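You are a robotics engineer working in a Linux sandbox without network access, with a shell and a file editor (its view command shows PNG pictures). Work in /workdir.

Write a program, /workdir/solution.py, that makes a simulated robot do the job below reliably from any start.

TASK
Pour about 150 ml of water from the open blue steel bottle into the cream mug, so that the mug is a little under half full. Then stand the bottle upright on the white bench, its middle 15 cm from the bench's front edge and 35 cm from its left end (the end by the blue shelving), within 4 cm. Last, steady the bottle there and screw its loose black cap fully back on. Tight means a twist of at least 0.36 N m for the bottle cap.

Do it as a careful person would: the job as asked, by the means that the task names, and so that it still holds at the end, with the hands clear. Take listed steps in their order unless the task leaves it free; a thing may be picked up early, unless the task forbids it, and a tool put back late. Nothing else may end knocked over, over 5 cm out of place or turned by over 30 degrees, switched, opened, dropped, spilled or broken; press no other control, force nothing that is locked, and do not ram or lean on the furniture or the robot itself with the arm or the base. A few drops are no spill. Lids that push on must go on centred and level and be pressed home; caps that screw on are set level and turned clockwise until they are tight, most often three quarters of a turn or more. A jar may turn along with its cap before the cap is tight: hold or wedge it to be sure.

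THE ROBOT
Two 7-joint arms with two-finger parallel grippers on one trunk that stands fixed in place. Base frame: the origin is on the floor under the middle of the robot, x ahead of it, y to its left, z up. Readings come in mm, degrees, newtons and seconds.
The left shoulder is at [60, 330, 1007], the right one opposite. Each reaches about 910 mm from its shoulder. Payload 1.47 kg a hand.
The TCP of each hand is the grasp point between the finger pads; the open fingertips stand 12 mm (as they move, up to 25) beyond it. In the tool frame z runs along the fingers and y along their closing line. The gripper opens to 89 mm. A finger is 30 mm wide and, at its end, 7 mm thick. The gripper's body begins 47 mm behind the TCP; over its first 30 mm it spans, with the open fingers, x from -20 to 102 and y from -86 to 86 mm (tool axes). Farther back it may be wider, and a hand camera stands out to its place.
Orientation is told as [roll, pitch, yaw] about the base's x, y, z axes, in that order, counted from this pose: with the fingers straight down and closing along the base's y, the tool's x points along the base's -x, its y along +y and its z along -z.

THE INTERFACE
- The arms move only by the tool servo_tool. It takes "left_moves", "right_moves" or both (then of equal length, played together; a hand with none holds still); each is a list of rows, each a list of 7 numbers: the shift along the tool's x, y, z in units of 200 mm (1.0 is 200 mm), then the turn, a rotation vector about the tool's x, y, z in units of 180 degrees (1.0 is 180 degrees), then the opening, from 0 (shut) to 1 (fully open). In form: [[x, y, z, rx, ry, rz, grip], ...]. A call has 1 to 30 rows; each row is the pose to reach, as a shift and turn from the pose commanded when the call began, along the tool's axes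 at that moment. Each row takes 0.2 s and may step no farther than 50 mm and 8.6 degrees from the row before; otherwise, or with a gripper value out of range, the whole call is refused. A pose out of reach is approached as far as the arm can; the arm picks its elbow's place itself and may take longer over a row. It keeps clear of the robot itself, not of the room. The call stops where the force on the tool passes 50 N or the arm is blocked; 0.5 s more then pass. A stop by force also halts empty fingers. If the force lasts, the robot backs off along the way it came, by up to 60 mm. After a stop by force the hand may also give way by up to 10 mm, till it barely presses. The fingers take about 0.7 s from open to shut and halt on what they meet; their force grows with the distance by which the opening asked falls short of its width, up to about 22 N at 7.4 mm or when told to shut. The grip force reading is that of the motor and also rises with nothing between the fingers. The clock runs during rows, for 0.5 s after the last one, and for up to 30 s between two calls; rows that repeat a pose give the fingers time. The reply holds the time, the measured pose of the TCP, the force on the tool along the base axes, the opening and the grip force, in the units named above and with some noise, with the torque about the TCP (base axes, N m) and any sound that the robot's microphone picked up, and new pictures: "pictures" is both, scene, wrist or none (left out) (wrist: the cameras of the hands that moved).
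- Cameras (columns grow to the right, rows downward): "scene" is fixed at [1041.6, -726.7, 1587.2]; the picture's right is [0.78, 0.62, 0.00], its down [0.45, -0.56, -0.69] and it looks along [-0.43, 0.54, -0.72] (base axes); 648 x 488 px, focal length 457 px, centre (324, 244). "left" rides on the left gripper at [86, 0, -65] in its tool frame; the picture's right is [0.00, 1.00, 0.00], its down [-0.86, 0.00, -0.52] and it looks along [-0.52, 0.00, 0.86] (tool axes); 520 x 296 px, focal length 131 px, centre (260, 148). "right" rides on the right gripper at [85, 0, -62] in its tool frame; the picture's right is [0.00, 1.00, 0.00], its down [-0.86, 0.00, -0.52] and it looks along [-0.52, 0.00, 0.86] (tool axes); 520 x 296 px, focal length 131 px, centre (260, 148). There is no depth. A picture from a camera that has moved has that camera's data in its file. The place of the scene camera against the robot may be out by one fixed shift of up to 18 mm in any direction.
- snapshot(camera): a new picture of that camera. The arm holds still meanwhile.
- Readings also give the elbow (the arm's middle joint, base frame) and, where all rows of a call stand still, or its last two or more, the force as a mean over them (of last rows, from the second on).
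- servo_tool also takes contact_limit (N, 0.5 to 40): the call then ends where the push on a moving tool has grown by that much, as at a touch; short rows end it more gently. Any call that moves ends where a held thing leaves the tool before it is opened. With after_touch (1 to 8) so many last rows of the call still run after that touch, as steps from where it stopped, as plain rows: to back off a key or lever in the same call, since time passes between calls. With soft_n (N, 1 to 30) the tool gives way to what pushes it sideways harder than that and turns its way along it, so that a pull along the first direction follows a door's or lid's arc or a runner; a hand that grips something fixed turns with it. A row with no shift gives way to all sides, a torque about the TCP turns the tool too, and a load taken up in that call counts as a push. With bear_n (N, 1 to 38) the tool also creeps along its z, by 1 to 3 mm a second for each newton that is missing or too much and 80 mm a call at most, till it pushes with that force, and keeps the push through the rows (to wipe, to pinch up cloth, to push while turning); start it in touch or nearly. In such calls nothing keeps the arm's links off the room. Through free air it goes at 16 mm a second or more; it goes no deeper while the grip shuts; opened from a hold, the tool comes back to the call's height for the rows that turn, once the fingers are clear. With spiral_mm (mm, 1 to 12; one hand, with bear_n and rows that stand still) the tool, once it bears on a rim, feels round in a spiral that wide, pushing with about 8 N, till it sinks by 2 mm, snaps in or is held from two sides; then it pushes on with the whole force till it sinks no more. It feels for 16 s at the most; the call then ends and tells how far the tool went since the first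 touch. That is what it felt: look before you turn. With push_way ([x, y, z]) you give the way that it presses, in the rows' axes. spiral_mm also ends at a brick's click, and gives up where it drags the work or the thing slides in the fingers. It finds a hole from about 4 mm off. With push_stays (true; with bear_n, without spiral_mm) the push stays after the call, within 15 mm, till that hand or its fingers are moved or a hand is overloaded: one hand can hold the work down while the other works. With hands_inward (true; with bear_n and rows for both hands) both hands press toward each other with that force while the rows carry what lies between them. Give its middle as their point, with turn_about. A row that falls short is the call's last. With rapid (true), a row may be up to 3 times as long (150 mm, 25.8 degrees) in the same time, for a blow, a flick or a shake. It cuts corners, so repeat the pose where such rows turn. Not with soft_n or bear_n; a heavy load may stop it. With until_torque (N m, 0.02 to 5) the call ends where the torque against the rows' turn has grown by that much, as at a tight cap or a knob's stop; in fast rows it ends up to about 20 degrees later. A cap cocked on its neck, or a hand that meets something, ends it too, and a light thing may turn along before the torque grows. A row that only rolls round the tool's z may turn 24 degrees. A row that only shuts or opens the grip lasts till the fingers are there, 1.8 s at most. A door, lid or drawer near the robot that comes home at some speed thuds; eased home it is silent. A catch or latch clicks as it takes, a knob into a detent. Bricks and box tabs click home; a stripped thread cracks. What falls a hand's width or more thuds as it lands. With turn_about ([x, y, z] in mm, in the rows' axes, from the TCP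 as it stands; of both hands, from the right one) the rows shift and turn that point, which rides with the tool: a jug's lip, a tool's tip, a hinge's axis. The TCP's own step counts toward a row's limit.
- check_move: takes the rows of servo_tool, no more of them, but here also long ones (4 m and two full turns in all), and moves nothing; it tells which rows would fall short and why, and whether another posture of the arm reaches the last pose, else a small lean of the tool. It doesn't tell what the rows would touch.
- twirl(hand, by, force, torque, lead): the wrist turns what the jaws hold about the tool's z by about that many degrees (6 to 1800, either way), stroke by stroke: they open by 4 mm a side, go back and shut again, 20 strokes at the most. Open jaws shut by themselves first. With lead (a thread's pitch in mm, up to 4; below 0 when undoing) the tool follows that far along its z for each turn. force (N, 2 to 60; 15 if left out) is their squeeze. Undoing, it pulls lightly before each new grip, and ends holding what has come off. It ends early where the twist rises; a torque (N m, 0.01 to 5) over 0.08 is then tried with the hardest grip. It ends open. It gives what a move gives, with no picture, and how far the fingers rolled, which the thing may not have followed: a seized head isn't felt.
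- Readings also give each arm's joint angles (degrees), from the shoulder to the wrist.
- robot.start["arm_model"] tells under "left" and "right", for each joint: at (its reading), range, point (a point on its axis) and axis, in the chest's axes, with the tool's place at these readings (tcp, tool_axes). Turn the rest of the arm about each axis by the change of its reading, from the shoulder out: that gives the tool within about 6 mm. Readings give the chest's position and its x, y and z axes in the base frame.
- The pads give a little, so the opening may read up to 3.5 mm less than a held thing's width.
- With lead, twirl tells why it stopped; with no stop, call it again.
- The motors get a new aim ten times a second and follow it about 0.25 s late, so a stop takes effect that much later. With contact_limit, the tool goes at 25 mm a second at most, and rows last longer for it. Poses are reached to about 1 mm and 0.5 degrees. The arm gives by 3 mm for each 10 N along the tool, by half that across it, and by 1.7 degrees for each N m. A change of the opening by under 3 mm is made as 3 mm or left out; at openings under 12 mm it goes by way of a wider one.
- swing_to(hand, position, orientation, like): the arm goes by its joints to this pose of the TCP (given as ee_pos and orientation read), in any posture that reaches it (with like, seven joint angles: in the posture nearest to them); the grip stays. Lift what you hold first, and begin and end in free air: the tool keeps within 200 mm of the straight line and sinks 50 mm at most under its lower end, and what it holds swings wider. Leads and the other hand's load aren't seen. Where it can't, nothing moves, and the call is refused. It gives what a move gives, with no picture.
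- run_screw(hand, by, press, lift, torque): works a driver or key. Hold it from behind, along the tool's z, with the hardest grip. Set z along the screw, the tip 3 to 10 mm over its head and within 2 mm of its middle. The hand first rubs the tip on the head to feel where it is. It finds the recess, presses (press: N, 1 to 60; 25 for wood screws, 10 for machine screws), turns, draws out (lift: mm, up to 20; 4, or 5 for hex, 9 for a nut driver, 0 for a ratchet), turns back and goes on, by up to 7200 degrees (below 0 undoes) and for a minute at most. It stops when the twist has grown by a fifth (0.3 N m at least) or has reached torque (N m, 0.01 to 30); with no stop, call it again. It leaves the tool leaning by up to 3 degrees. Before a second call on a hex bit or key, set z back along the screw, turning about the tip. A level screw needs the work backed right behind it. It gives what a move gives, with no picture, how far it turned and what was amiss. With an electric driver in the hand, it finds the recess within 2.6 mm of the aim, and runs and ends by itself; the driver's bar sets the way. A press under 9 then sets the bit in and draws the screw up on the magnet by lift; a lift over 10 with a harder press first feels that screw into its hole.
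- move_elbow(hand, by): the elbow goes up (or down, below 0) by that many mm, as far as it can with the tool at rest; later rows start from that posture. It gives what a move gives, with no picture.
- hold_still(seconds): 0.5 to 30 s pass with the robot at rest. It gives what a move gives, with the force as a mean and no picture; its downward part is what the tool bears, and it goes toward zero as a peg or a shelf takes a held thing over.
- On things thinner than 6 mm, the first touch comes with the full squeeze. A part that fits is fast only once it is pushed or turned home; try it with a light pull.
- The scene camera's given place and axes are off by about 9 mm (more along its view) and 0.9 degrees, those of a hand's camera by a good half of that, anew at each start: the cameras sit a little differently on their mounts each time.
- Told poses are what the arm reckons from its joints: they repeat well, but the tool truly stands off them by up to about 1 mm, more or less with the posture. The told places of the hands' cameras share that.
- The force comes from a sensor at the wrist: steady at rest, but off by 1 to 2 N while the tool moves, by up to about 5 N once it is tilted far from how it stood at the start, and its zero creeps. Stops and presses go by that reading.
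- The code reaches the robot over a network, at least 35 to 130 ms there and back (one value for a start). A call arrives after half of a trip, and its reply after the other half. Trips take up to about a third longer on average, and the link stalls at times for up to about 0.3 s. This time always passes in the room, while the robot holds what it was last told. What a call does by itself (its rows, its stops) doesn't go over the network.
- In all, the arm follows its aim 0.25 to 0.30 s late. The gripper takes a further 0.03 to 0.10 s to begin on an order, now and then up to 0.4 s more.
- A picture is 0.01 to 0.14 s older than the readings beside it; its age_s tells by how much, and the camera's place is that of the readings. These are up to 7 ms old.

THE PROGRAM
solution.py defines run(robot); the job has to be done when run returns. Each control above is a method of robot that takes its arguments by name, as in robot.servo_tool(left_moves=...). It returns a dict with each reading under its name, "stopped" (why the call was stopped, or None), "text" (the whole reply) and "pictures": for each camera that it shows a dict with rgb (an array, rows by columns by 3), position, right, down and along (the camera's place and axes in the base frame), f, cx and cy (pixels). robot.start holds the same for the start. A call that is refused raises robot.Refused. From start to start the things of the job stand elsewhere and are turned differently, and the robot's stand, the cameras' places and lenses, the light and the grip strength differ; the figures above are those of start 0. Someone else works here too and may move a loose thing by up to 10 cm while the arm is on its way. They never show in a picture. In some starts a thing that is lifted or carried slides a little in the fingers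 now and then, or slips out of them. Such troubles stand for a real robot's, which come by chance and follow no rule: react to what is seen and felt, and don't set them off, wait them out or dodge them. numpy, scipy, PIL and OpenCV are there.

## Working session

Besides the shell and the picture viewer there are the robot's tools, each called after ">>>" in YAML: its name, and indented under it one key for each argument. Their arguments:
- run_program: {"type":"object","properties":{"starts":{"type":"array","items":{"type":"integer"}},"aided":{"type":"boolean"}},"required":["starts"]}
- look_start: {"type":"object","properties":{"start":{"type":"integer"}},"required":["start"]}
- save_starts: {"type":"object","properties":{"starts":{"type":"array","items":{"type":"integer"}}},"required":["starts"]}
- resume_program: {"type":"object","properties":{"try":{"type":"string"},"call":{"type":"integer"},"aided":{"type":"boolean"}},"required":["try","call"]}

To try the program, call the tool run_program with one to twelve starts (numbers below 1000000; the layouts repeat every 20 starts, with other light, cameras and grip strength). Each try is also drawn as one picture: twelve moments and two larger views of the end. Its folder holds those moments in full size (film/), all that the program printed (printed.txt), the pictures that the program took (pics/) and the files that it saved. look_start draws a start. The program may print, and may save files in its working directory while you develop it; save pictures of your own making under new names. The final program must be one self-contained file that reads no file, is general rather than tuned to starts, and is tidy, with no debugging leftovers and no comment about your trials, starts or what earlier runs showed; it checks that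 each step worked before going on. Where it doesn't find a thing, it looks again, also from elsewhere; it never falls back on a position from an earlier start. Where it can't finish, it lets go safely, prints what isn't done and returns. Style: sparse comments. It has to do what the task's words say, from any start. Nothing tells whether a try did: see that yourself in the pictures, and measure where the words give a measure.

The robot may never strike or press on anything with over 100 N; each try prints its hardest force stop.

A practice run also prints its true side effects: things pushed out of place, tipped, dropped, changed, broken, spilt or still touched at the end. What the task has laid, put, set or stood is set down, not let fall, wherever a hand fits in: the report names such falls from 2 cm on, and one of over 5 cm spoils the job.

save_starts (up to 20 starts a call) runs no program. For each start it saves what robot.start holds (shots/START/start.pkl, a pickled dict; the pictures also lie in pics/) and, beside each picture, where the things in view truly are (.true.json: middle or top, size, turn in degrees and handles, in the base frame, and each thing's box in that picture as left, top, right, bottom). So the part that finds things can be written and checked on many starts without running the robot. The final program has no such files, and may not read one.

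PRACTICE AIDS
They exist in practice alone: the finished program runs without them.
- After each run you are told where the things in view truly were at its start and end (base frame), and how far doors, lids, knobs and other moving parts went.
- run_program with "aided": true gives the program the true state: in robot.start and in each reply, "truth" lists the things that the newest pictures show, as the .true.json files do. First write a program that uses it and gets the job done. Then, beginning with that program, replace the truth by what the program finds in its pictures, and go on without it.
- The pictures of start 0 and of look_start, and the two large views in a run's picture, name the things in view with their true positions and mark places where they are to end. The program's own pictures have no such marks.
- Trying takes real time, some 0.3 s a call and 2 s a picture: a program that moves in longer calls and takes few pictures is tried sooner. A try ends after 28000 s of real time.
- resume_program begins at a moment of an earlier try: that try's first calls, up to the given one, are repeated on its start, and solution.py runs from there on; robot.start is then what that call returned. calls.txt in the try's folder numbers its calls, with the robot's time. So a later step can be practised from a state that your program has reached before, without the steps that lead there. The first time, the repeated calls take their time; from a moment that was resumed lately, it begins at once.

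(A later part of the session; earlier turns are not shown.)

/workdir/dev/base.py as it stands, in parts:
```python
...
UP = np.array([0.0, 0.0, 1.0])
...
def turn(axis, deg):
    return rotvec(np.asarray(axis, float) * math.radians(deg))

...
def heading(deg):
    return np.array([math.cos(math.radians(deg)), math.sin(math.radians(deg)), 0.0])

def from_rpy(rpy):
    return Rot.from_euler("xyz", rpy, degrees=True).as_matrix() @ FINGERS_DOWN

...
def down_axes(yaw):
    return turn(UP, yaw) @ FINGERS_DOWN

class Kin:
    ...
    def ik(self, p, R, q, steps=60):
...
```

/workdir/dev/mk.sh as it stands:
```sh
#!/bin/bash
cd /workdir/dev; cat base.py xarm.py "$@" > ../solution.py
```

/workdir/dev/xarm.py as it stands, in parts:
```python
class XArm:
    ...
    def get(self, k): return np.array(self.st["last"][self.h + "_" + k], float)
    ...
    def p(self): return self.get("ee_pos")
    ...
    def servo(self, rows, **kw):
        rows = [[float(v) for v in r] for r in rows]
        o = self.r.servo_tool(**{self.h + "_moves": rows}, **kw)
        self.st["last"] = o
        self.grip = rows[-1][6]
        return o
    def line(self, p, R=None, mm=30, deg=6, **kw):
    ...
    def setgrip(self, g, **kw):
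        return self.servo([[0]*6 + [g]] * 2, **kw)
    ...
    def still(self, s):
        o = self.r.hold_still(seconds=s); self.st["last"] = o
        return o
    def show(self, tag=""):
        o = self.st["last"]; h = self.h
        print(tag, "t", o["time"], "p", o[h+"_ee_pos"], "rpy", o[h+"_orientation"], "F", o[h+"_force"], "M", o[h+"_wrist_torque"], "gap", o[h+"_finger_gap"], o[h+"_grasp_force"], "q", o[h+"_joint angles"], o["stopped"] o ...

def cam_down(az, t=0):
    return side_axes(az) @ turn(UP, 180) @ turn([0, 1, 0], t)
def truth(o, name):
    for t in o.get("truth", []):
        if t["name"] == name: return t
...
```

```bash
cd /workdir/runs/008*; cat printed.txt | cut -c1-330; ls pics | grep png | tr '\n' ' '; tail -14 calls.txt | tr '\n' ';'
```

```text
swing t 71.0 p [520.7, 41.5, 1068.3] rpy [0.0, 0.1, 109.9] F [-0.1, 0.1, 0.5] M [-0.01, -0.01, -0.01] gap 88.8 0.1 q [15.8, 13.8, 19.2, 83.8, -4.5, 83.0, -35.0] 
above cap t 74.0 p [520.5, 41.9, 828.1] rpy [0.0, -0.2, 110.3] F [0.0, 0.0, 0.2] M [0.01, -0.01, 0.0] gap 88.8 0.1 q [16.7, 24.7, 16.8, 109.6, -9.6, 47.3, -31.0] 
low t 76.2 p [520.5, 41.7, 787.2] rpy [-0.1, -0.1, 109.9] F [-0.1, -0.4, 0.4] M [0.07, -0.01, 0.01] gap 62.1 0.0 q [17.4, 29.0, 15.8, 110.8, -11.6, 41.8, -30.2] 
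grip t 77.9 p [520.6, 41.8, 786.5] rpy [-0.1, -0.1, 109.9] F [-0.2, -0.2, 0.6] M [0.03, -0.02, -0.01] gap 45.6 22.0 q [17.4, 29.1, 15.7, 110.7, -11.6, 41.7, -30.2] 
lift t 78.9 p [521.0, 42.3, 818.4] rpy [-0.1, -0.1, 109.9] F [-0.3, 0.0, 0.0] M [0.01, -0.06, 0.0] gap 45.6 21.2 q [16.7, 25.7, 16.7, 110.0, -10.2, 45.8, -31.2] 
    {'name': 'steel water bottle', 'centre': [649.0, 200.0, 866.0], 'size': [76.0, 76.0, 213.0], 'yaw': 98.0, 'tilt': 0, 'foot_top_z': [760.0, 973.0]}
    {'name': 'bottle cap', 'centre': [520.0, 42.0, 801.0], 'size': [46.0, 46.0, 18.0], 'yaw': -87.0, 'tilt': 0, 'foot_top_z': [792.0, 810.0]}
    {'name': 'steel water bottle', 'centre': [649.0, 200.0, 866.0], 'size': [76.0, 76.0, 213.0], 'yaw': 98.0, 'tilt': 0, 'foot_top_z': [760.0, 973.0]}
    {'name': 'bottle cap', 'centre': [559.0, 260.0, 1063.0], 'size': [46.0, 46.0, 18.0], 'yaw': -87.0, 'tilt': 0, 'foot_top_z': [1054.0, 1072.0]}
steady t 94.9 p [650.5, 199.7, 878.2] rpy [109.1, -90.0, -64.3] F [-4.0, -1.7, 2.4] M [-0.18, 0.27, 0.01] gap 74.9 22.3 q [42.0, 50.1, -1.2, 87.5, 174.9, 47.8, 4.4] 
    {'name': 'steel water bottle', 'centre': [650.0, 199.0, 867.0], 'size': [76.0, 76.0, 213.0], 'yaw': 97.0, 'tilt': 0, 'foot_top_z': [760.0, 974.0]}
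    {'name': 'bottle cap', 'centre': [559.0, 259.0, 1063.0], 'size': [46.0, 46.0, 18.0], 'yaw': -87.0, 'tilt': 0, 'foot_top_z': [1054.0, 1072.0]}
over neck t 97.1 p [649.2, 199.2, 1043.6] rpy [0.0, 0.0, 109.9] F [0.2, 0.0, 0.0] M [0.01, 0.02, 0.0] gap 45.6 21.7 q [5.3, 27.2, 10.5, 68.3, -4.8, 84.9, -55.0] 
over neck t 98.9 p [649.6, 200.0, 1007.8] rpy [0.0, 0.0, 109.9] F [-0.1, -0.1, 0.0] M [0.02, -0.01, -0.01] gap 45.6 21.5 q [4.8, 26.6, 10.5, 75.2, -4.8, 78.7, -55.0] 
touch t 101.3 p [650.1, 199.4, 999.7] rpy [0.0, 0.0, 109.9] F [0.1, 0.2, 0.8] M [0.02, 0.01, 0.0] gap 45.6 22.0 q [4.8, 26.7, 10.5, 76.3, -4.8, 77.4, -54.9] stopped in row 9 (left hand): the force on the tool changed by as much as was asked; the commanded pose now lies on the row's line, as far along as the tool got
other t 101.3 p [650.5, 199.4, 878.1] rpy [-115.5, -90.0, 160.4] F [-3.2, -2.5, 2.3] M [-0.22, 0.21, 0.02] gap 74.4 21.7 q [42.0, 50.1, -1.2, 87.6, 175.0, 47.9, 4.2] stopped in row 9 (left hand): the force on the tool changed by as much as was asked; the commanded pose now lies on the row's line, as far along as the tool got
    {'name': 'steel water bottle', 'centre': [650.0, 199.0, 867.0], 'size': [76.0, 76.0, 213.0], 'yaw': 97.0, 'tilt': 0, 'foot_top_z': [760.0, 973.0]}
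    {'name': 'bottle cap', 'centre': [649.0, 199.0, 982.0], 'size': [46.0, 46.0, 18.0], 'yaw': -87.0, 'tilt': 0, 'foot_top_z': [973.0, 991.0]}
turn t 102.4 p [649.7, 199.5, 996.2] rpy [0.0, 0.1, 129.7] F [2.0, -0.6, -0.1] M [-0.02, 0.0, -0.01] gap 45.6 21.3 q [6.8, 26.3, 7.6, 77.2, -3.4, 76.6, -35.8] 
turn t 103.8 p [649.9, 199.0, 989.9] rpy [0.2, 0.2, 99.7] F [1.9, -0.5, 0.1] M [0.01, 0.0, 0.0] gap 45.6 21.9 q [3.5, 26.9, 12.2, 77.7, -5.4, 76.1, -64.6] 
turn t 105.0 p [649.8, 198.7, 987.9] rpy [0.0, 0.1, 70.0] F [-0.1, -0.4, 5.4] M [0.09, 0.21, 0.03] gap 45.6 21.7 q [0.3, 27.3, 16.6, 78.0, -7.7, 75.8, -93.0] 
turn t 106.2 p [649.5, 198.8, 987.6] rpy [0.1, 0.0, 39.9] F [-0.2, -0.4, 4.0] M [0.06, 0.06, 0.01] gap 45.6 21.1 q [-3.0, 27.8, 21.2, 78.0, -10.1, 76.1, -121.7] 
turn t 107.4 p [649.9, 199.2, 987.0] rpy [0.2, 0.1, 9.9] F [-0.2, -0.5, 4.1] M [0.11, -0.02, 0.04] gap 45.6 21.9 q [-6.3, 28.6, 25.9, 77.9, -12.5, 76.5, -150.4] 
turn t 108.6 p [650.1, 199.5, 986.6] rpy [0.2, 0.1, -20.3] F [0.0, 0.1, 2.7] M [0.06, -0.01, 0.01] gap 45.6 22.1 q [-14.7, 31.3, 38.2, 77.7, -19.4, 77.7, -176.7] 
turn t 109.8 p [649.3, 199.2, 986.4] rpy [0.2, 0.2, -41.7] F [-1.0, 0.2, 2.2] M [0.02, 0.0, -0.01] gap 45.6 22.4 q [-32.6, 67.8, 98.9, 73.5, -70.8, 104.3, -176.7] 
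turn t 110.5 p [649.2, 199.5, 986.3] rpy [0.0, 0.0, -41.6] F [-0.9, -0.3, 2.4] M [0.01, -0.01, -0.03] gap 45.6 22.0 q [-31.6, 72.9, 105.2, 73.3, -77.2, 108.9, -175.4] 
turn t 111.3 p [649.2, 199.5, 986.3] rpy [0.0, 0.0, -41.6] F [-0.9, -0.3, 2.5] M [0.0, 0.0, -0.02] gap 45.6 22.2 q [-31.6, 72.9, 105.1, 73.3, -77.2, 108.9, -175.4] 
turn t 112.1 p [649.2, 199.5, 986.3] rpy [0.0, 0.0, -41.6] F [-0.8, -0.4, 2.6] M [0.01, 0.01, -0.03] gap 45.6 21.5 q [-31.6, 72.9, 105.1, 73.4, -77.2, 108.9, -175.4] 
time: 112.1
left_ee_pos: [649.2, 199.5, 986.3]
left_orientation: [0.0, 0.0, -41.6]
left_force: [-0.8, -0.4, 2.6]
left_wrist_torque: [0.01, 0.01, -0.03]
left_finger_gap: 45.6
left_grasp_force: 21.5
left_joint angles: [-31.6, 72.9, 105.1, 73.4, -77.2, 108.9, -175.4]
left_elbow: [322.0, 431.9, 1106.0]
left hand out of reach, approached as far as the arm can: row 1 (row 1: joint 7 at its end (1 is at the shoulder); short by 0.0 mm and 10.0 degrees)
right_ee_pos: [650.6, 199.5, 878.0]
right_orientation: [59.3, -90.0, -14.4]
right_force: [-3.0, -2.7, 2.5]
right_wrist_torque: [-0.25, 0.3, 0.04]
right_finger_gap: 73.9
right_grasp_force: 20.8
right_joint angles: [41.9, 50.1, -1.2, 87.5, 174.9, 47.8, 4.3]
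right_elbow: [253.0, -158.0, 1155.1]
left joints allow a turn about the tool's z of: [0.0, -360.0]
chest position: [0.0, -0.1, 1006.8]
chest axes: [[1.0, 0.0, 0.0001], [0.0, 1.0, 0.0], [-0.0001, 0.0, 1.0]]
    {'name': 'steel water bottle', 'centre': [649.0, 198.0, 867.0], 'size': [76.0, 76.0, 213.0], 'yaw': 95.0, 'tilt': 0, 'foot_top_z': [760.0, 973.0]}
    {'name': 'bottle cap', 'centre': [649.0, 198.0, 969.0], 'size': [46.0, 46.0, 18.0], 'yaw': 121.0, 'tilt': 0, 'foot_top_z': [960.0, 978.0]}
051_scene.png 053_left.png 055_left.png 056_left.png 057_left.png 058_left.png 060_left.png 061_scene.png 064_left.png 071_scene.png 072_left.png 072_scene.png 073_left.png 074_left.png 074_scene.png 075_scene.png 087_scene.png 57 98.9 s servo_tool;58 101.3 s servo_tool;59 101.4 s snapshot;60 102.4 s servo_tool;61 103.8 s servo_tool;62 105.0 s servo_tool;63 106.2 s servo_tool;64 107.4 s servo_tool;65 108.6 s servo_tool;66 109.8 s servo_tool;67 110.5 s servo_tool;68 111.3 s servo_tool;69 112.1 s servo_tool;70 112.2 s snapshot;
```

```bash
cd /workdir/dev; cat > e7.py <<'EOF'
def run(robot):
    st = {"last": robot.start}
    A = XArm(robot, "right", st); L = XArm(robot, "left", st); A.grip = 0; L.grip = 0
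    def tr(cam="scene"):
        o = robot.snapshot(camera=cam)
        for n in ("steel water bottle", "bottle cap"): print("   ", truth(o, n))
        return o
    L.show("start")
    for i in range(3):
        o = st["last"] = robot.twirl(hand="left", by=720, force=20, torque=0.6, lead=4)
        L.show("twirl"); A.show("other"); print([l for l in o["text"].split("\n") if not l.startswith(("left_", "right_", "chest"))], {k: v for k, v in o.items() if not k.startswith(("left_", "right_", "chest", "text", "truth"))}); tr()
    L.setgrip(0); L.show("grip")
    for i in range(14):
        o = L.servo([[0,0,0,0,0,2/180,0]] * 3); L.show("turn"); print("      other", o["right_wrist_torque"])
    tr()
EOF
./mk.sh e7.py; cd /workdir/runs/008*/pics;  python3 -c "
from PIL import Image
n=['053_left','055_left','057_left','060_left','072_left','073_left']
M=Image.new('RGB',(1500,840))
for i,k in enumerate(n): M.paste(Image.open(k+'.png').crop((135,0,385,210)).resize((500,420),Image.LANCZOS),((i%3)*500,(i//3)*420))
M.save('/tmp/a.png')"
```

```text
(no output)
```

>>> resume_program:
  try: "008_start0"
  call: 62
  aided: true

```text
start 0: the program ran to its end; ended at 173 s after 22 calls; force stops 0; side effects: bottle is still touched; bottle/cap is still touched; picture: runs/009_start0/film.png
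truly, at the start (base frame, mm): steel water bottle middle [591.0, -17.0, 866.0], turned 102.0 degrees; mug middle [576.0, -208.0, 807.0], turned -16.0 degrees; white bench front top [635.0, -20.0, 760.0], turned -90.0 degrees; bottle cap middle [570.0, 100.0, 769.0], turned -90.0 degrees
truly, at the end (base frame, mm): steel water bottle middle [645.0, 194.0, 867.0], turned 86.0 degrees; mug middle [576.0, -208.0, 807.0], turned -16.0 degrees; white bench front top [635.0, -20.0, 760.0], turned -90.0 degrees; bottle cap middle [643.0, 194.0, 968.0], turned -20.0 degrees; nail brush middle [805.0, 200.0, 777.0], turned -66.0 degrees; sponge middle [808.0, 340.0, 776.0]; sticker backing card middle [815.0, 60.0, 761.0], turned -90.0 degrees; detector switch middle [868.0, 50.0, 796.0], slid to 0.0 (shut 0.0, open 16.0); pen middle [810.0, -60.0, 765.0], turned -10.0 degrees; detector test piece middle [840.0, 470.0, 764.0], turned -10.0 degrees; needle detector middle [1000.0, 200.0, 792.0], turned -90.0 degrees; bundle ticket middle [970.0, -75.0, 760.0], turned 0.0 degrees
truly, parts that move: detector switch slides from 0 (shut) to 16 (open) mm: 0 at the start, 0 to 0 on the way, 0 at the end
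 -113.1] 
      other [-0.2, 0.22, -0.67]
turn t 161.3 p [649.7, 199.9, 985.7] rpy [-0.1, -0.4, 46.6] F [2.0, -0.2, 0.3] M [0.08, -0.04, 0.54] gap 45.6 21.8 q [-2.9, 27.4, 21.0, 79.0, -10.2, 75.1, -115.0] 
      other [-0.26, 0.15, -0.53]
turn t 162.5 p [650.6, 200.3, 985.6] rpy [-0.1, -0.1, 44.5] F [1.9, -0.1, -0.1] M [0.04, -0.03, 0.57] gap 45.6 21.8 q [-3.2, 27.8, 21.3, 78.5, -10.2, 75.5, -117.2] 
      other [-0.26, 0.2, -0.58]
turn t 163.7 p [650.1, 200.6, 985.8] rpy [-0.2, -0.3, 42.7] F [3.5, 0.0, 0.2] M [0.04, 0.0, 0.65] gap 45.6 21.5 q [-3.6, 27.4, 21.6, 79.1, -10.3, 75.0, -118.9] 
      other [-0.29, 0.04, -0.61]
turn t 164.8 p [650.2, 200.3, 985.7] rpy [-0.1, -0.2, 40.5] F [2.8, -1.1, 0.1] M [0.05, -0.12, 0.55] gap 45.1 21.8 q [-3.8, 27.7, 22.0, 78.8, -10.4, 75.3, -121.0] 
      other [-0.33, 0.16, -0.52]
turn t 166.0 p [650.7, 200.4, 985.7] rpy [-0.1, -0.2, 38.8] F [2.4, -1.1, 0.1] M [0.07, -0.02, 0.61] gap 45.1 21.8 q [-3.9, 27.8, 22.2, 78.7, -10.6, 75.3, -122.6] 
      other [-0.32, 0.14, -0.61]
turn t 167.2 p [650.5, 200.1, 985.8] rpy [-0.1, -0.5, 36.5] F [3.5, -0.7, 0.1] M [-0.08, -0.14, 0.62] gap 45.1 20.9 q [-4.1, 27.7, 22.5, 78.9, -10.9, 75.2, -124.6] 
      other [-0.3, 0.08, -0.59]
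turn t 168.4 p [650.6, 200.0, 985.8] rpy [-0.1, -0.3, 34.7] F [3.7, -0.6, 0.1] M [-0.14, -0.21, 0.63] gap 45.1 21.2 q [-4.3, 27.8, 22.8, 78.7, -10.9, 75.3, -126.5] 
      other [-0.25, 0.11, -0.64]
turn t 169.6 p [650.7, 200.3, 985.8] rpy [-0.3, -0.4, 33.0] F [3.3, -1.3, 0.4] M [0.0, -0.12, 0.76] gap 45.1 20.8 q [-4.7, 27.7, 23.1, 79.0, -11.0, 75.0, -128.2] 
      other [-0.38, 0.07, -0.72]
turn t 170.8 p [650.0, 199.2, 985.7] rpy [-0.1, -0.4, 30.9] F [3.5, -1.6, 0.3] M [-0.07, -0.19, 0.78] gap 45.1 21.5 q [-4.7, 27.7, 23.4, 79.0, -11.3, 75.2, -130.0] 
      other [-0.4, 0.1, -0.73]
turn t 172.0 p [650.2, 198.9, 985.7] rpy [-0.1, -0.3, 28.9] F [3.5, -1.4, 0.3] M [-0.17, -0.16, 0.84] gap 45.1 21.5 q [-4.9, 27.9, 23.7, 78.7, -11.4, 75.4, -131.9] 
      other [-0.4, 0.09, -0.75]
turn t 173.2 p [650.5, 198.5, 985.7] rpy [-0.1, -0.4, 27.1] F [3.2, -1.8, 0.0] M [-0.15, -0.16, 0.88] gap 45.1 21.5 q [-5.1, 28.0, 24.0, 78.7, -11.6, 75.4, -133.6] 
      other [-0.45, 0.14, -0.84]
    {'name': 'steel water bottle', 'centre': [645.0, 194.0, 867.0], 'size': [76.0, 76.0, 213.0], 'yaw': 86.0, 'tilt': 1, 'foot_top_z': [760.0, 974.0]}
    {'name': 'bottle cap', 'centre': [643.0, 194.0, 968.0], 'size': [46.0, 46.0, 18.0], 'yaw': -20.0, 'tilt': 1, 'foot_top_z': [958.0, 977.0]}
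```

```bash
cd /workdir/runs/009*; cat printed.txt | cut -c1-420
```

```text
start t 105.0 p [649.9, 198.7, 987.5] rpy [0.0, 0.1, 70.0] F [-0.1, -0.4, 5.4] M [0.09, 0.21, 0.03] gap 45.6 21.5 q [0.3, 27.3, 16.6, 78.0, -7.7, 75.8, -93.0] 
twirl t 130.3 p [649.9, 199.4, 985.1] rpy [-0.1, 0.0, 60.4] F [0.1, -0.3, 0.3] M [0.06, 0.0, 0.0] gap 68.0 0.1 q [-1.5, 27.3, 18.8, 78.8, -8.8, 75.2, -102.0] the twist at the wrist rose to the torque asked for
other t 130.3 p [650.7, 199.1, 877.9] rpy [-102.8, -90.0, 147.7] F [-2.5, -3.9, 2.3] M [-0.25, 0.21, 0.01] gap 72.8 17.6 q [41.9, 50.1, -1.2, 87.6, 175.0, 47.9, 4.2] the twist at the wrist rose to the torque asked for
['time: 130.3', 'fingers rolled: 204.0', 'strokes: 3', 'stopped: the twist at the wrist rose to the torque asked for'] {'stopped': 'the twist at the wrist rose to the torque asked for', 'time': 130.3, 'fingers rolled': 204.0, 'strokes': 3, 'pictures': {}}
    {'name': 'steel water bottle', 'centre': [648.0, 196.0, 867.0], 'size': [76.0, 76.0, 213.0], 'yaw': 90.0, 'tilt': 0, 'foot_top_z': [760.0, 973.0]}
    {'name': 'bottle cap', 'centre': [648.0, 197.0, 968.0], 'size': [46.0, 46.0, 18.0], 'yaw': -16.0, 'tilt': 0, 'foot_top_z': [958.0, 977.0]}
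twirl t 142.4 p [649.7, 199.6, 985.0] rpy [-0.1, -0.2, 57.7] F [-0.1, 0.1, 0.1] M [0.0, -0.02, -0.01] gap 67.5 0.0 q [-1.7, 27.3, 19.2, 78.9, -9.2, 75.1, -104.4] the twist at the wrist rose to the torque asked for
other t 142.4 p [650.6, 199.2, 877.9] rpy [-81.8, -90.0, 126.7] F [-3.0, -3.5, 2.3] M [-0.25, 0.23, -0.02] gap 72.8 18.3 q [41.9, 50.1, -1.2, 87.6, 175.0, 47.9, 4.2] the twist at the wrist rose to the torque asked for
['time: 142.4', 'fingers rolled: 1.0', 'strokes: 2', 'stopped: the twist at the wrist rose to the torque asked for'] {'stopped': 'the twist at the wrist rose to the torque asked for', 'time': 142.4, 'fingers rolled': 1.0, 'strokes': 2, 'pictures': {}}
    {'name': 'steel water bottle', 'centre': [647.0, 196.0, 867.0], 'size': [76.0, 76.0, 213.0], 'yaw': 89.0, 'tilt': 0, 'foot_top_z': [760.0, 973.0]}
    {'name': 'bottle cap', 'centre': [647.0, 196.0, 968.0], 'size': [46.0, 46.0, 18.0], 'yaw': -16.0, 'tilt': 0, 'foot_top_z': [958.0, 977.0]}
twirl t 154.5 p [649.7, 199.8, 985.1] rpy [0.1, -0.2, 53.5] F [-0.1, 0.0, 0.2] M [0.02, -0.01, -0.01] gap 67.5 0.1 q [-2.1, 27.5, 19.9, 78.6, -9.6, 75.5, -108.4] the twist at the wrist rose to the torque asked for
other t 154.5 p [650.5, 199.5, 877.9] rpy [-7.9, -90.0, 52.9] F [-3.0, -2.8, 2.1] M [-0.24, 0.28, 0.05] gap 72.8 18.1 q [41.9, 50.1, -1.2, 87.6, 174.9, 47.7, 4.3] the twist at the wrist rose to the torque asked for
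['time: 154.5', 'fingers rolled: 1.0', 'strokes: 2', 'stopped: the twist at the wrist rose to the torque asked for'] {'stopped': 'the twist at the wrist rose to the torque asked for', 'time': 154.5, 'fingers rolled': 1.0, 'strokes': 2, 'pictures': {}}
    {'name': 'steel water bottle', 'centre': [646.0, 195.0, 866.0], 'size': [76.0, 76.0, 213.0], 'yaw': 89.0, 'tilt': 0, 'foot_top_z': [760.0, 973.0]}
    {'name': 'bottle cap', 'centre': [646.0, 195.0, 967.0], 'size': [46.0, 46.0, 18.0], 'yaw': -16.0, 'tilt': 0, 'foot_top_z': [958.0, 976.0]}
grip t 156.5 p [649.6, 199.9, 985.2] rpy [0.1, -0.2, 53.5] F [-0.2, -0.3, 0.2] M [0.05, -0.03, -0.01] gap 45.6 21.6 q [-2.1, 27.5, 19.9, 78.6, -9.6, 75.5, -108.4] 
turn t 157.7 p [649.7, 199.8, 985.2] rpy [0.1, -0.2, 52.5] F [0.0, -0.9, 0.1] M [-0.01, -0.05, 0.54] gap 45.6 22.0 q [-2.3, 27.5, 20.1, 78.6, -9.6, 75.5, -109.5] 
      other [-0.26, 0.3, -0.51]
turn t 158.9 p [650.2, 200.3, 985.5] rpy [0.0, -0.2, 50.7] F [1.3, -0.6, -0.1] M [0.06, 0.05, 0.71] gap 45.6 22.2 q [-2.5, 27.6, 20.3, 78.6, -9.8, 75.5, -111.2] 
      other [-0.25, 0.25, -0.73]
turn t 160.1 p [650.2, 200.6, 985.6] rpy [0.0, -0.4, 48.7] F [1.7, 0.3, 0.3] M [0.1, -0.04, 0.63] gap 45.6 21.9 q [-2.7, 27.5, 20.6, 78.8, -10.0, 75.3, -113.1] 
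      other [-0.2, 0.22, -0.67]
turn t 161.3 p [649.7, 199.9, 985.7] rpy [-0.1, -0.4, 46.6] F [2.0, -0.2, 0.3] M [0.08, -0.04, 0.54] gap 45.6 21.8 q [-2.9, 27.4, 21.0, 79.0, -10.2, 75.1, -115.0] 
      other [-0.26, 0.15, -0.53]
turn t 162.5 p [650.6, 200.3, 985.6] rpy [-0.1, -0.1, 44.5] F [1.9, -0.1, -0.1] M [0.04, -0.03, 0.57] gap 45.6 21.8 q [-3.2, 27.8, 21.3, 78.5, -10.2, 75.5, -117.2] 
      other [-0.26, 0.2, -0.58]
turn t 163.7 p [650.1, 200.6, 985.8] rpy [-0.2, -0.3, 42.7] F [3.5, 0.0, 0.2] M [0.04, 0.0, 0.65] gap 45.6 21.5 q [-3.6, 27.4, 21.6, 79.1, -10.3, 75.0, -118.9] 
      other [-0.29, 0.04, -0.61]
turn t 164.8 p [650.2, 200.3, 985.7] rpy [-0.1, -0.2, 40.5] F [2.8, -1.1, 0.1] M [0.05, -0.12, 0.55] gap 45.1 21.8 q [-3.8, 27.7, 22.0, 78.8, -10.4, 75.3, -121.0] 
      other [-0.33, 0.16, -0.52]
turn t 166.0 p [650.7, 200.4, 985.7] rpy [-0.1, -0.2, 38.8] F [2.4, -1.1, 0.1] M [0.07, -0.02, 0.61] gap 45.1 21.8 q [-3.9, 27.8, 22.2, 78.7, -10.6, 75.3, -122.6] 
      other [-0.32, 0.14, -0.61]
turn t 167.2 p [650.5, 200.1, 985.8] rpy [-0.1, -0.5, 36.5] F [3.5, -0.7, 0.1] M [-0.08, -0.14, 0.62] gap 45.1 20.9 q [-4.1, 27.7, 22.5, 78.9, -10.9, 75.2, -124.6] 
      other [-0.3, 0.08, -0.59]
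turn t 168.4 p [650.6, 200.0, 985.8] rpy [-0.1, -0.3, 34.7] F [3.7, -0.6, 0.1] M [-0.14, -0.21, 0.63] gap 45.1 21.2 q [-4.3, 27.8, 22.8, 78.7, -10.9, 75.3, -126.5] 
      other [-0.25, 0.11, -0.64]
turn t 169.6 p [650.7, 200.3, 985.8] rpy [-0.3, -0.4, 33.0] F [3.3, -1.3, 0.4] M [0.0, -0.12, 0.76] gap 45.1 20.8 q [-4.7, 27.7, 23.1, 79.0, -11.0, 75.0, -128.2] 
      other [-0.38, 0.07, -0.72]
turn t 170.8 p [650.0, 199.2, 985.7] rpy [-0.1, -0.4, 30.9] F [3.5, -1.6, 0.3] M [-0.07, -0.19, 0.78] gap 45.1 21.5 q [-4.7, 27.7, 23.4, 79.0, -11.3, 75.2, -130.0] 
      other [-0.4, 0.1, -0.73]
turn t 172.0 p [650.2, 198.9, 985.7] rpy [-0.1, -0.3, 28.9] F [3.5, -1.4, 0.3] M [-0.17, -0.16, 0.84] gap 45.1 21.5 q [-4.9, 27.9, 23.7, 78.7, -11.4, 75.4, -131.9] 
      other [-0.4, 0.09, -0.75]
turn t 173.2 p [650.5, 198.5, 985.7] rpy [-0.1, -0.4, 27.1] F [3.2, -1.8, 0.0] M [-0.15, -0.16, 0.88] gap 45.1 21.5 q [-5.1, 28.0, 24.0, 78.7, -11.6, 75.4, -133.6] 
      other [-0.45, 0.14, -0.84]
    {'name': 'steel water bottle', 'centre': [645.0, 194.0, 867.0], 'size': [76.0, 76.0, 213.0], 'yaw': 86.0, 'tilt': 1, 'foot_top_z': [760.0, 974.0]}
    {'name': 'bottle cap', 'centre': [643.0, 194.0, 968.0], 'size': [46.0, 46.0, 18.0], 'yaw': -20.0, 'tilt': 1, 'foot_top_z': [958.0, 977.0]}
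```

View /tmp/a.png

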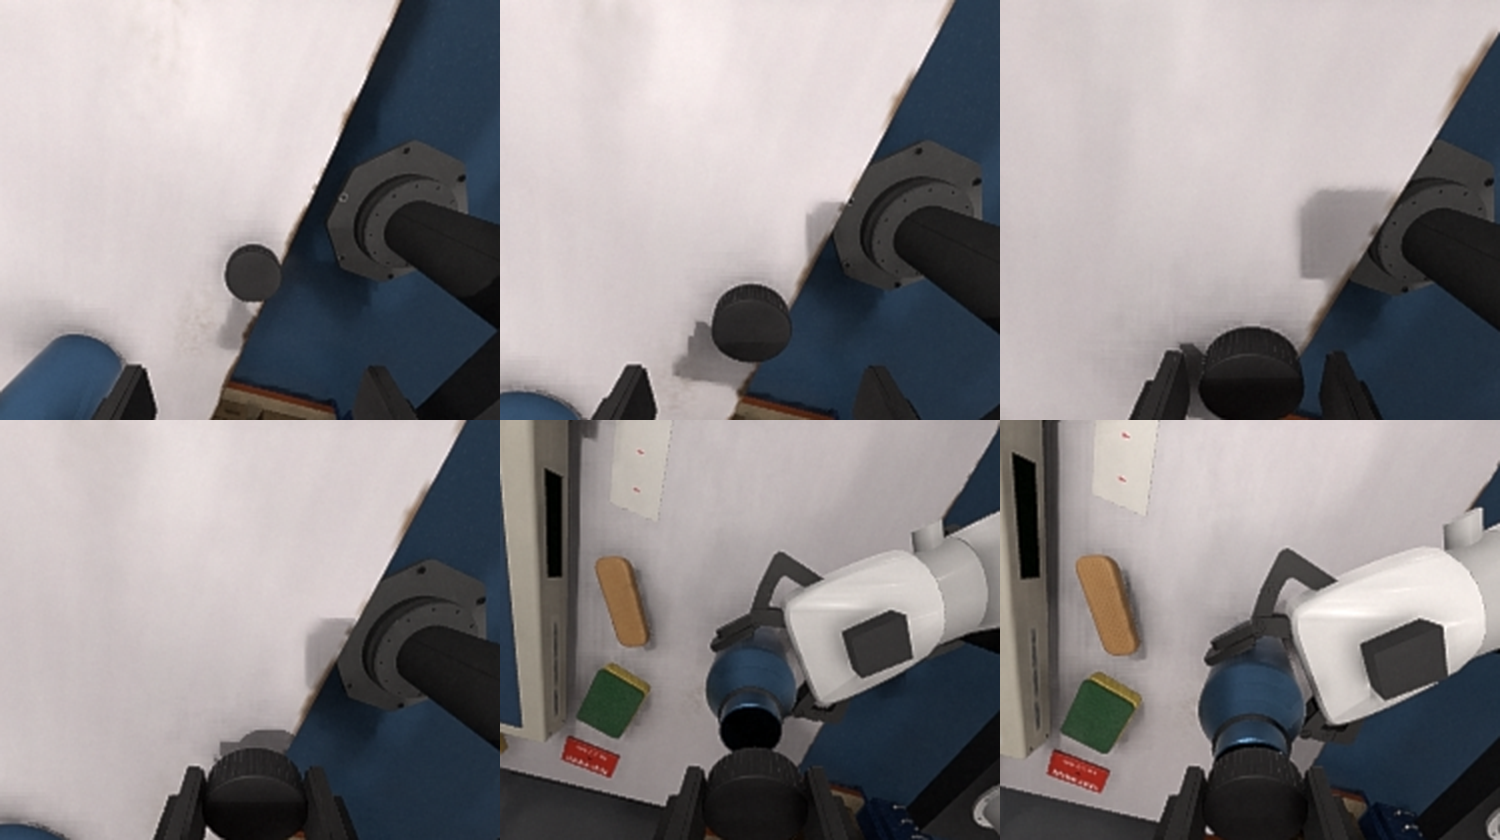

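```bash
cd /workdir/dev; cat > t3.py <<'EOF'
from base import *
exec(open('xarm.py').read())
import pickle,json
np.set_printoptions(precision=1,suppress=True,linewidth=200)
d=pickle.load(open('../shots/0/start.pkl','rb'))
k=Kin(d['arm_model']['right'],np.array(d['chest position']))
B = np.array([591, -17, 878.0]); az = 50; R = cam_down(az); pre = B - 90 * heading(az)
q=np.array([65.3, -19.1, -46.3, 142.0, 133.4, 41.2, 22.8])
for a in range(0,121,3): q=k.ik(pre+200*UP,R@turn(UP,a),q)
print(q,[90.5, -35.8, -67.0, 138.8, 137.0, 27.6, 125.1])
q=np.array([64.0, -18.8, -45.0, 142.0, 133.5, 41.3, 23.2])
for a in range(200,9,-10): q=k.ik(pre+a*UP,R,q)
print(q,[60.0, 25.4, -45.7, 147.5, 148.8, 87.5, 22.4])
q=np.array([59.0, 19.9, -54.0, 156.5, 138.6, 92.4, 19.7]); p0=np.array([494.0, -139.7, 892.9]);p1=np.array([501.5, -146.0, 936.4])
for a in np.linspace(0,1,40): q=k.ik(p0+(p1-p0)*a,R@turn(UP,111*a),q)
print(q,[43.7, 3.4, -41.5, 155.6, 130.7, 77.1, 128.6])
q=np.array([65.4, 13.8, -44.8, 132.0, 147.4, 61.6, 27.8]); p0=np.array([590.4, -17.4, 997.7]);p1=np.array([650,200,938])
for a in np.linspace(0,1,40): q=k.ik(p0+(p1-p0)*a,cam_down(50-5*a),q)
for a in np.linspace(938,885,6): q=k.ik(np.array([650,200,a]),cam_down(45),q)
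print(q,[43.2, 49.2, -2.5, 87.8, 175.3, 47.2, 5.2])
k=Kin(d['arm_model']['left'],np.array(d['chest position']))
q=np.array([15.8, 13.8, 19.2, 83.8, -4.5, 83.0, -35.0])
for a in np.linspace(1068,787,26): q=k.ik(np.array([521,42,a]),down_axes(110),q)
print(q,[17.4, 29.0, 15.8, 110.8, -11.6, 41.8, -30.2])
q=np.array([4.8, 26.7, 10.5, 76.3, -4.8, 77.4, -54.9])
for a in np.linspace(110,9.9,26): q=k.ik(np.array([650,199,990]),down_axes(a),q)
print(q,[-6.3, 28.6, 25.9, 77.9, -12.5, 76.5, -150.4])
# told camera mounts
for s in range(20):
    d=pickle.load(open(f'../shots/{s}/start.pkl','rb'));o=[]
    for h in('left','right'):
        R=from_rpy(d[h+'_orientation']);p=d['pictures'][h]
        o+=[R.T@(p['position']-d[h+'_ee_pos']),100*R.T@p['along'],100*R.T@p['right']]
    print(s,*o)
EOF
python3 t3.py
cat > t4.py <<'EOF'
import pickle,numpy as np,cv2
def proj(p,X):
    d=np.asarray(X,float)-p['position']; z=d@p['along']
    return np.stack([p['cx']+p['f']*(d@p['right'])/z,p['cy']+p['f']*(d@p['down'])/z],-1),z
out=[]
for s,c in[(0,'scene'),(15,'scene'),(3,'scene'),(0,'left')]:
    d=pickle.load(open(f'../shots/{s}/start.pkl','rb'));p=d['pictures'][c];im=cv2.convertScaleAbs(p['rgb'][...,::-1],alpha=1.6)
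    def L(a,b,col):
        X=np.linspace(a,b,200);uv,z=proj(p,X)
        for u in uv[z>10]:
            if abs(u).max()<2000: cv2.circle(im,tuple(int(v) for v in u),0,col,-1)
    for a,b in[((-100,-450,740),(160,-450,740)),((160,-450,740),(160,450,740)),((160,450,740),(-100,450,740)),((-100,450,740),(-100,-450,740))]: L(a,b,(0,255,0))
    for y,col in[(650,(0,0,255)),(750,(0,255,255))]:
        L((-500,y,0),(700,y,0),col); L((450,y,0),(450,y,1500),col)
    out.append(cv2.copyMakeBorder(im,0,488-im.shape[0],0,648-im.shape[1],0))
cv2.imwrite('/tmp/a.png',np.vstack([np.hstack(out[:2]),np.hstack(out[2:])]))
EOF
python3 t4.py
```

```text
[ 91.1 -36.3 -67.4 138.6 137.4  27.1 124.2] [90.5, -35.8, -67.0, 138.8, 137.0, 27.6, 125.1]
[ 60.   25.3 -45.8 147.5 148.9  87.4  22.5] [60.0, 25.4, -45.7, 147.5, 148.8, 87.5, 22.4]
[ 52.1   3.7 -49.9 155.7 130.8  77.5 129.4] [43.7, 3.4, -41.5, 155.6, 130.7, 77.1, 128.6]
numpy/linalg/_linalg.py:2431: RuntimeWarning: invalid value encountered in det
  r = _umath_linalg.det(a, signature=signature)
Traceback (most recent call last):
  File "/workdir/dev/t3.py", line 18, in <module>
    for a in np.linspace(0,1,40): q=k.ik(p0+(p1-p0)*a,cam_down(50-5*a),q)
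                                    ~~~~^^^^^^^^^^^^^^^^^^^^^^^^^^^^^^^^^
  File "/workdir/dev/base.py", line 67, in ik
    e = np.r_[(p - tp) / 300, logrot(R @ tR.T)]
                              ~~~~~~^^^^^^^^^^
  File "/workdir/dev/base.py", line 17, in logrot
    return Rot.from_matrix(R).as_rotvec()
           ~~~~~~~~~~~~~~~^^^
  File "scipy/spatial/transform/_rotation.pyx", line 1159, in scipy.spatial.transform._rotation.Rotation.from_matrix
numpy.linalg.LinAlgError: SVD did not converge
```

View /tmp/a.png

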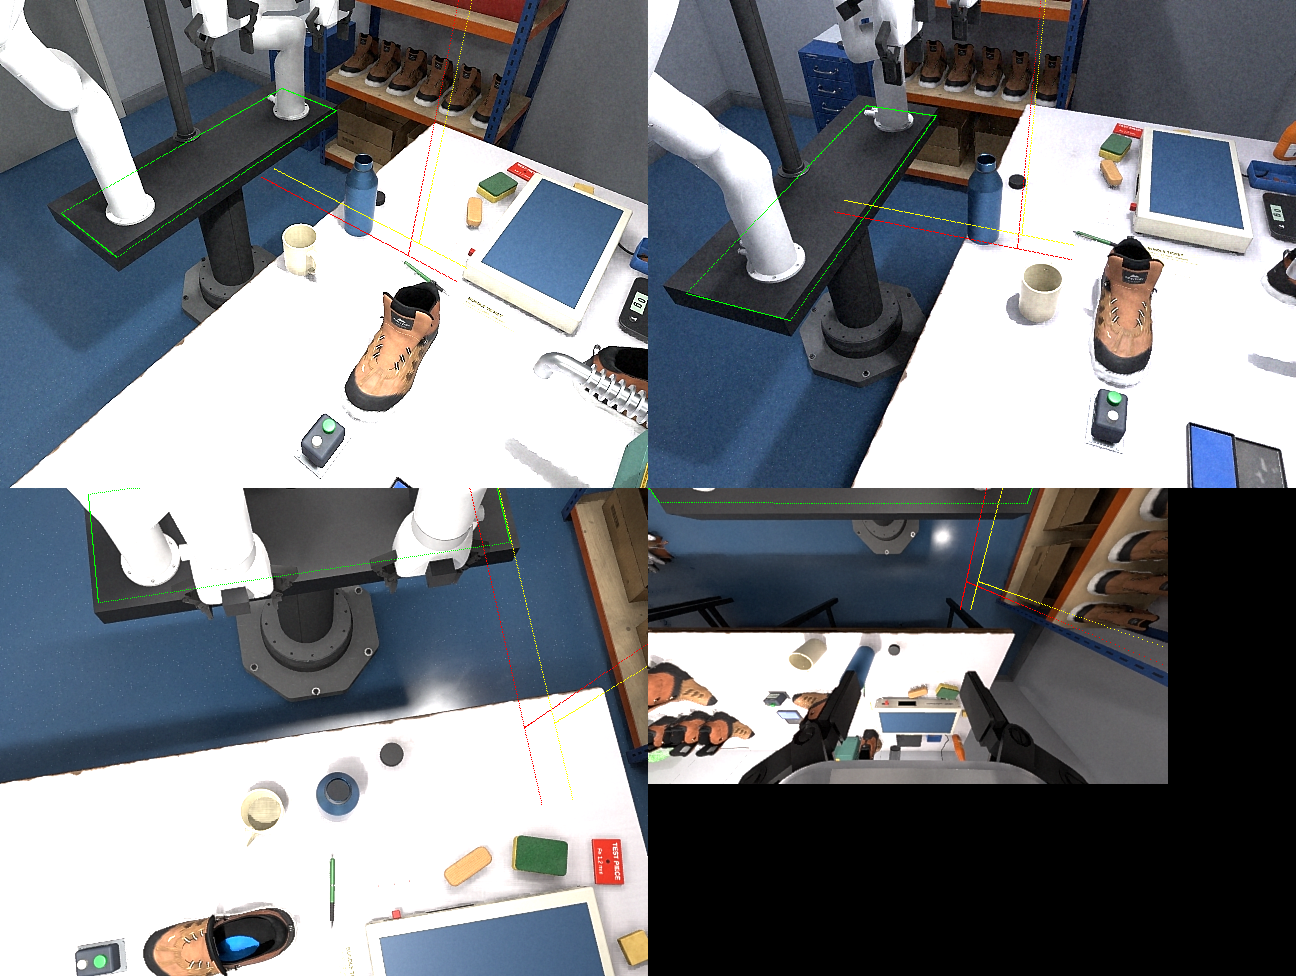

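```bash
cd /workdir/dev; cat > e8.py <<'EOF'
def run(robot):
    st = {"last": robot.start}
    A = XArm(robot, "right", st); L = XArm(robot, "left", st); A.grip = 0; L.grip = 0
    def tr(cam="left"):
        o = robot.snapshot(camera=cam)
        print("       ", [(t["centre"], t.get("tilt")) for t in (truth(o, n) for n in ("steel water bottle", "bottle cap")) if t])
    N = np.array([650.3, 199.2, 973.0]); Y = down_axes(110)
    for spiral in (0, 5):
      for off in [(0,0),(1.5,0),(0,1.5),(3,0),(0,3),(-3,0),(0,-4.5)]:
        P = N + Y @ [off[0], off[1], 0]
        L.line(P + 31 * UP, Y); L.still(0.5); L.line(P + 31 * UP, Y)
        p0 = L.p
        kw = {"spiral_mm": spiral} if spiral else {}
        t0 = st["last"]["time"]
        o = L.servo([[0]*7] * 12, bear_n=6, **kw)
        print(spiral, off, (Y.T @ (p0 - N)).round(1), "->", (Y.T @ (L.p - N)).round(1), o["left_force"], o["left_wrist_torque"], round(o["time"] - t0, 1), o["stopped"], [l for l in o["text"].split("\n") if not l.startswith(("left_", "right_", "chest", "time"))])
        tr()
        L.line(L.p + 18 * UP, Y, mm=5)
EOF
./mk.sh e8.py
```

```text
(no output)
```

>>> resume_program:
  try: "008_start0"
  call: 57
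  aided: true

```text
start 0: the program ran to its end; ended at 254 s after 84 calls; force stops 0; side effects: bottle is still touched; bottle/cap is still touched; picture: runs/010_start0/film.png
truly, at the start (base frame, mm): steel water bottle middle [591.0, -17.0, 866.0], turned 102.0 degrees; mug middle [576.0, -208.0, 807.0], turned -16.0 degrees; white bench front top [635.0, -20.0, 760.0], turned -90.0 degrees; bottle cap middle [570.0, 100.0, 769.0], turned -90.0 degrees
truly, at the end (base frame, mm): steel water bottle middle [651.0, 197.0, 867.0], turned 90.0 degrees; mug middle [576.0, -208.0, 807.0], turned -16.0 degrees; white bench front top [635.0, -20.0, 760.0], turned -90.0 degrees; bottle cap middle [651.0, 197.0, 989.0], turned -88.0 degrees; nail brush middle [805.0, 200.0, 777.0], turned -66.0 degrees; sponge middle [808.0, 340.0, 776.0]; sticker backing card middle [815.0, 60.0, 761.0], turned -90.0 degrees; detector switch middle [868.0, 50.0, 796.0], slid to 0.0 (shut 0.0, open 16.0); pen middle [810.0, -60.0, 765.0], turned -10.0 degrees; detector test piece middle [840.0, 470.0, 764.0], turned -10.0 degrees; needle detector middle [1000.0, 200.0, 792.0], turned -90.0 degrees; bundle ticket middle [970.0, -75.0, 760.0], turned 0.0 degrees
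truly, parts that move: detector switch slides from 0 (shut) to 16 (open) mm: 0 at the start, 0 to 0 on the way, 0 at the end
allow a turn about the tool's z of: [130.0, -240.0]", 'the left tool went since the first touch: [3.7, 1.2, -11.4]', 'stopped in row 12 (left hand): it sank and bears again, or is held from two sides; the commanded pose is now the measured one']
        [([651.0, 199.0, 867.0], 0), ([652.0, 199.0, 971.0], 0)]
5 (3, 0) [  2.8  -0.5 -30.1] -> [ -0.6  -2.9 -15.6] [0.1, -1.2, 0.8] [-0.01, -0.08, -0.01] 7.6 stopped in row 12 (left hand): it sank and bears again, or is held from two sides; the commanded pose is now the measured one ["left joints allow a turn about the tool's z of: [130.0, -240.0]", 'the left tool went since the first touch: [0.5, 4.2, -11.6]', 'stopped in row 12 (left hand): it sank and bears again, or is held from two sides; the commanded pose is now the measured one']
        [([651.0, 199.0, 867.0], 1), ([652.0, 200.0, 971.0], 1)]
5 (0, 3) [  0.2   2.7 -30.9] -> [  0.9  -1.1 -14.9] [-0.3, 0.8, 0.9] [-0.04, -0.05, 0.01] 13.1 stopped in row 12 (left hand): it sank and bears again, or is held from two sides; the commanded pose is now the measured one ["left joints allow a turn about the tool's z of: [130.0, -240.0]", 'the left tool went since the first touch: [3.6, 1.0, -11.7]', 'stopped in row 12 (left hand): it sank and bears again, or is held from two sides; the commanded pose is now the measured one']
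        [([651.0, 199.0, 867.0], 0), ([651.0, 198.0, 971.0], 0)]
5 (-3, 0) [ -3.4   0.5 -31. ] -> [  1.1  -0.9 -15.2] [-0.5, 0.8, 0.9] [-0.02, -0.17, 0.01] 9.8 stopped in row 12 (left hand): it sank and bears again, or is held from two sides; the commanded pose is now the measured one ["left joints allow a turn about the tool's z of: [130.0, -240.0]", 'the left tool went since the first touch: [2.2, -3.5, -11.5]', 'stopped in row 12 (left hand): it sank and bears again, or is held from two sides; the commanded pose is now the measured one']
        [([651.0, 198.0, 867.0], 0), ([651.0, 198.0, 971.0], 0)]
5 (0, -4.5) [  0.6  -4.8 -30.7] -> [  2.4  -1.  -15.1] [-0.3, 1.0, 0.9] [0.03, -0.02, 0.01] 10.3 stopped in row 12 (left hand): it sank and bears again, or is held from two sides; the commanded pose is now the measured one ["left joints allow a turn about the tool's z of: [130.0, -240.0]", 'the left tool went since the first touch: [-3.2, -3.0, -11.6]', 'stopped in row 12 (left hand): it sank and bears again, or is held from two sides; the commanded pose is now the measured one']
        [([651.0, 197.0, 867.0], 0), ([651.0, 197.0, 971.0], 0)]
```

```bash
cd /workdir/runs/010*; cat printed.txt | cut -c1-420
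```

```text
0 (0, 0) [  0.2  -0.2 -30.9] -> [  0.7  -0.7 -15. ] [-2.1, 0.6, 5.6] [0.05, 0.09, -0.02] 3.0 None ["left joints allow a turn about the tool's z of: [130.0, -240.0]"]
        [([650.0, 199.0, 866.0], 0), ([650.0, 199.0, 970.0], 0)]
0 (1.5, 0) [  1.9   0.3 -30.9] -> [  0.8   0.1 -15.2] [-0.5, 1.1, 5.6] [0.06, 0.08, 0.0] 3.0 None ["left joints allow a turn about the tool's z of: [130.0, -240.0]"]
        [([650.0, 198.0, 867.0], 0), ([650.0, 198.0, 971.0], 0)]
0 (0, 1.5) [ -0.3   1.4 -30.8] -> [  0.8   1.1 -26.6] [-1.9, 0.3, 5.4] [0.07, -0.05, 0.02] 3.0 None ["left joints allow a turn about the tool's z of: [130.0, -240.0]"]
        [([650.0, 198.0, 867.0], 0), ([649.0, 198.0, 982.0], 0)]
0 (3, 0) [  2.9  -0.2 -31.6] -> [  2.9  -0.2 -26.6] [-1.7, 0.2, 5.9] [0.12, 0.06, 0.02] 3.0 None ["left joints allow a turn about the tool's z of: [130.0, -240.0]"]
        [([650.0, 198.0, 867.0], 0), ([651.0, 196.0, 982.0], 0)]
0 (0, 3) [  0.1   2.4 -30.6] -> [  0.3   2.3 -26.4] [-0.9, 0.2, 5.4] [0.04, -0.05, 0.0] 3.0 None ["left joints allow a turn about the tool's z of: [130.0, -240.0]"]
        [([650.0, 198.0, 867.0], 0), ([648.0, 198.0, 982.0], 0)]
0 (-3, 0) [ -3.3   0.5 -31.6] -> [ -3.    0.1 -26.6] [-1.2, 0.3, 5.4] [-0.08, 0.03, -0.01] 3.0 None ["left joints allow a turn about the tool's z of: [130.0, -240.0]"]
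        [([650.0, 198.0, 867.0], 0), ([648.0, 201.0, 982.0], 0)]
0 (0, -4.5) [ -0.   -4.4 -31.2] -> [  0.1  -4.6 -26.4] [-1.4, 0.3, 5.5] [0.03, 0.11, 0.0] 3.0 None ["left joints allow a turn about the tool's z of: [130.0, -240.0]"]
        [([650.0, 198.0, 867.0], 0), ([654.0, 200.0, 982.0], 0)]
5 (0, 0) [  0.    0.2 -30.5] -> [  3.   -3.3 -15.2] [-4.3, 1.8, 5.9] [0.03, 0.47, -0.03] 18.2 None ["left joints allow a turn about the tool's z of: [130.0, -240.0]", 'the left tool went since the first touch: [3.4, -1.1, 0.3]']
        [([652.0, 197.0, 867.0], 1), ([653.0, 197.0, 971.0], 1)]
5 (1.5, 0) [  1.2   0.1 -30.6] -> [ -0.3  -2.9 -15.7] [-0.9, -0.3, 0.4] [0.01, -0.07, -0.01] 7.9 stopped in row 12 (left hand): it sank and bears again, or is held from two sides; the commanded pose is now the measured one ["left joints allow a turn about the tool's z of: [130.0, -240.0]", 'the left tool went since the first touch: [1.4, 3.0, -11.0]', 'stopped in row 12 (left hand): it sank and bears again, or is hel
        [([651.0, 199.0, 867.0], 1), ([652.0, 200.0, 971.0], 1)]
5 (0, 1.5) [  0.3   1.3 -31. ] -> [  0.6  -2.6 -15.3] [-1.3, -0.1, 0.8] [0.02, -0.14, 0.02] 8.6 stopped in row 12 (left hand): it sank and bears again, or is held from two sides; the commanded pose is now the measured one ["left joints allow a turn about the tool's z of: [130.0, -240.0]", 'the left tool went since the first touch: [3.7, 1.2, -11.4]', 'stopped in row 12 (left hand): it sank and bears again, or is held
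        [([651.0, 199.0, 867.0], 0), ([652.0, 199.0, 971.0], 0)]
5 (3, 0) [  2.8  -0.5 -30.1] -> [ -0.6  -2.9 -15.6] [0.1, -1.2, 0.8] [-0.01, -0.08, -0.01] 7.6 stopped in row 12 (left hand): it sank and bears again, or is held from two sides; the commanded pose is now the measured one ["left joints allow a turn about the tool's z of: [130.0, -240.0]", 'the left tool went since the first touch: [0.5, 4.2, -11.6]', 'stopped in row 12 (left hand): it sank and bears again, or is held 
        [([651.0, 199.0, 867.0], 1), ([652.0, 200.0, 971.0], 1)]
5 (0, 3) [  0.2   2.7 -30.9] -> [  0.9  -1.1 -14.9] [-0.3, 0.8, 0.9] [-0.04, -0.05, 0.01] 13.1 stopped in row 12 (left hand): it sank and bears again, or is held from two sides; the commanded pose is now the measured one ["left joints allow a turn about the tool's z of: [130.0, -240.0]", 'the left tool went since the first touch: [3.6, 1.0, -11.7]', 'stopped in row 12 (left hand): it sank and bears again, or is held 
        [([651.0, 199.0, 867.0], 0), ([651.0, 198.0, 971.0], 0)]
5 (-3, 0) [ -3.4   0.5 -31. ] -> [  1.1  -0.9 -15.2] [-0.5, 0.8, 0.9] [-0.02, -0.17, 0.01] 9.8 stopped in row 12 (left hand): it sank and bears again, or is held from two sides; the commanded pose is now the measured one ["left joints allow a turn about the tool's z of: [130.0, -240.0]", 'the left tool went since the first touch: [2.2, -3.5, -11.5]', 'stopped in row 12 (left hand): it sank and bears again, or is held
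        [([651.0, 198.0, 867.0], 0), ([651.0, 198.0, 971.0], 0)]
5 (0, -4.5) [  0.6  -4.8 -30.7] -> [  2.4  -1.  -15.1] [-0.3, 1.0, 0.9] [0.03, -0.02, 0.01] 10.3 stopped in row 12 (left hand): it sank and bears again, or is held from two sides; the commanded pose is now the measured one ["left joints allow a turn about the tool's z of: [130.0, -240.0]", 'the left tool went since the first touch: [-3.2, -3.0, -11.6]', 'stopped in row 12 (left hand): it sank and bears again, or is h
        [([651.0, 197.0, 867.0], 0), ([651.0, 197.0, 971.0], 0)]
```

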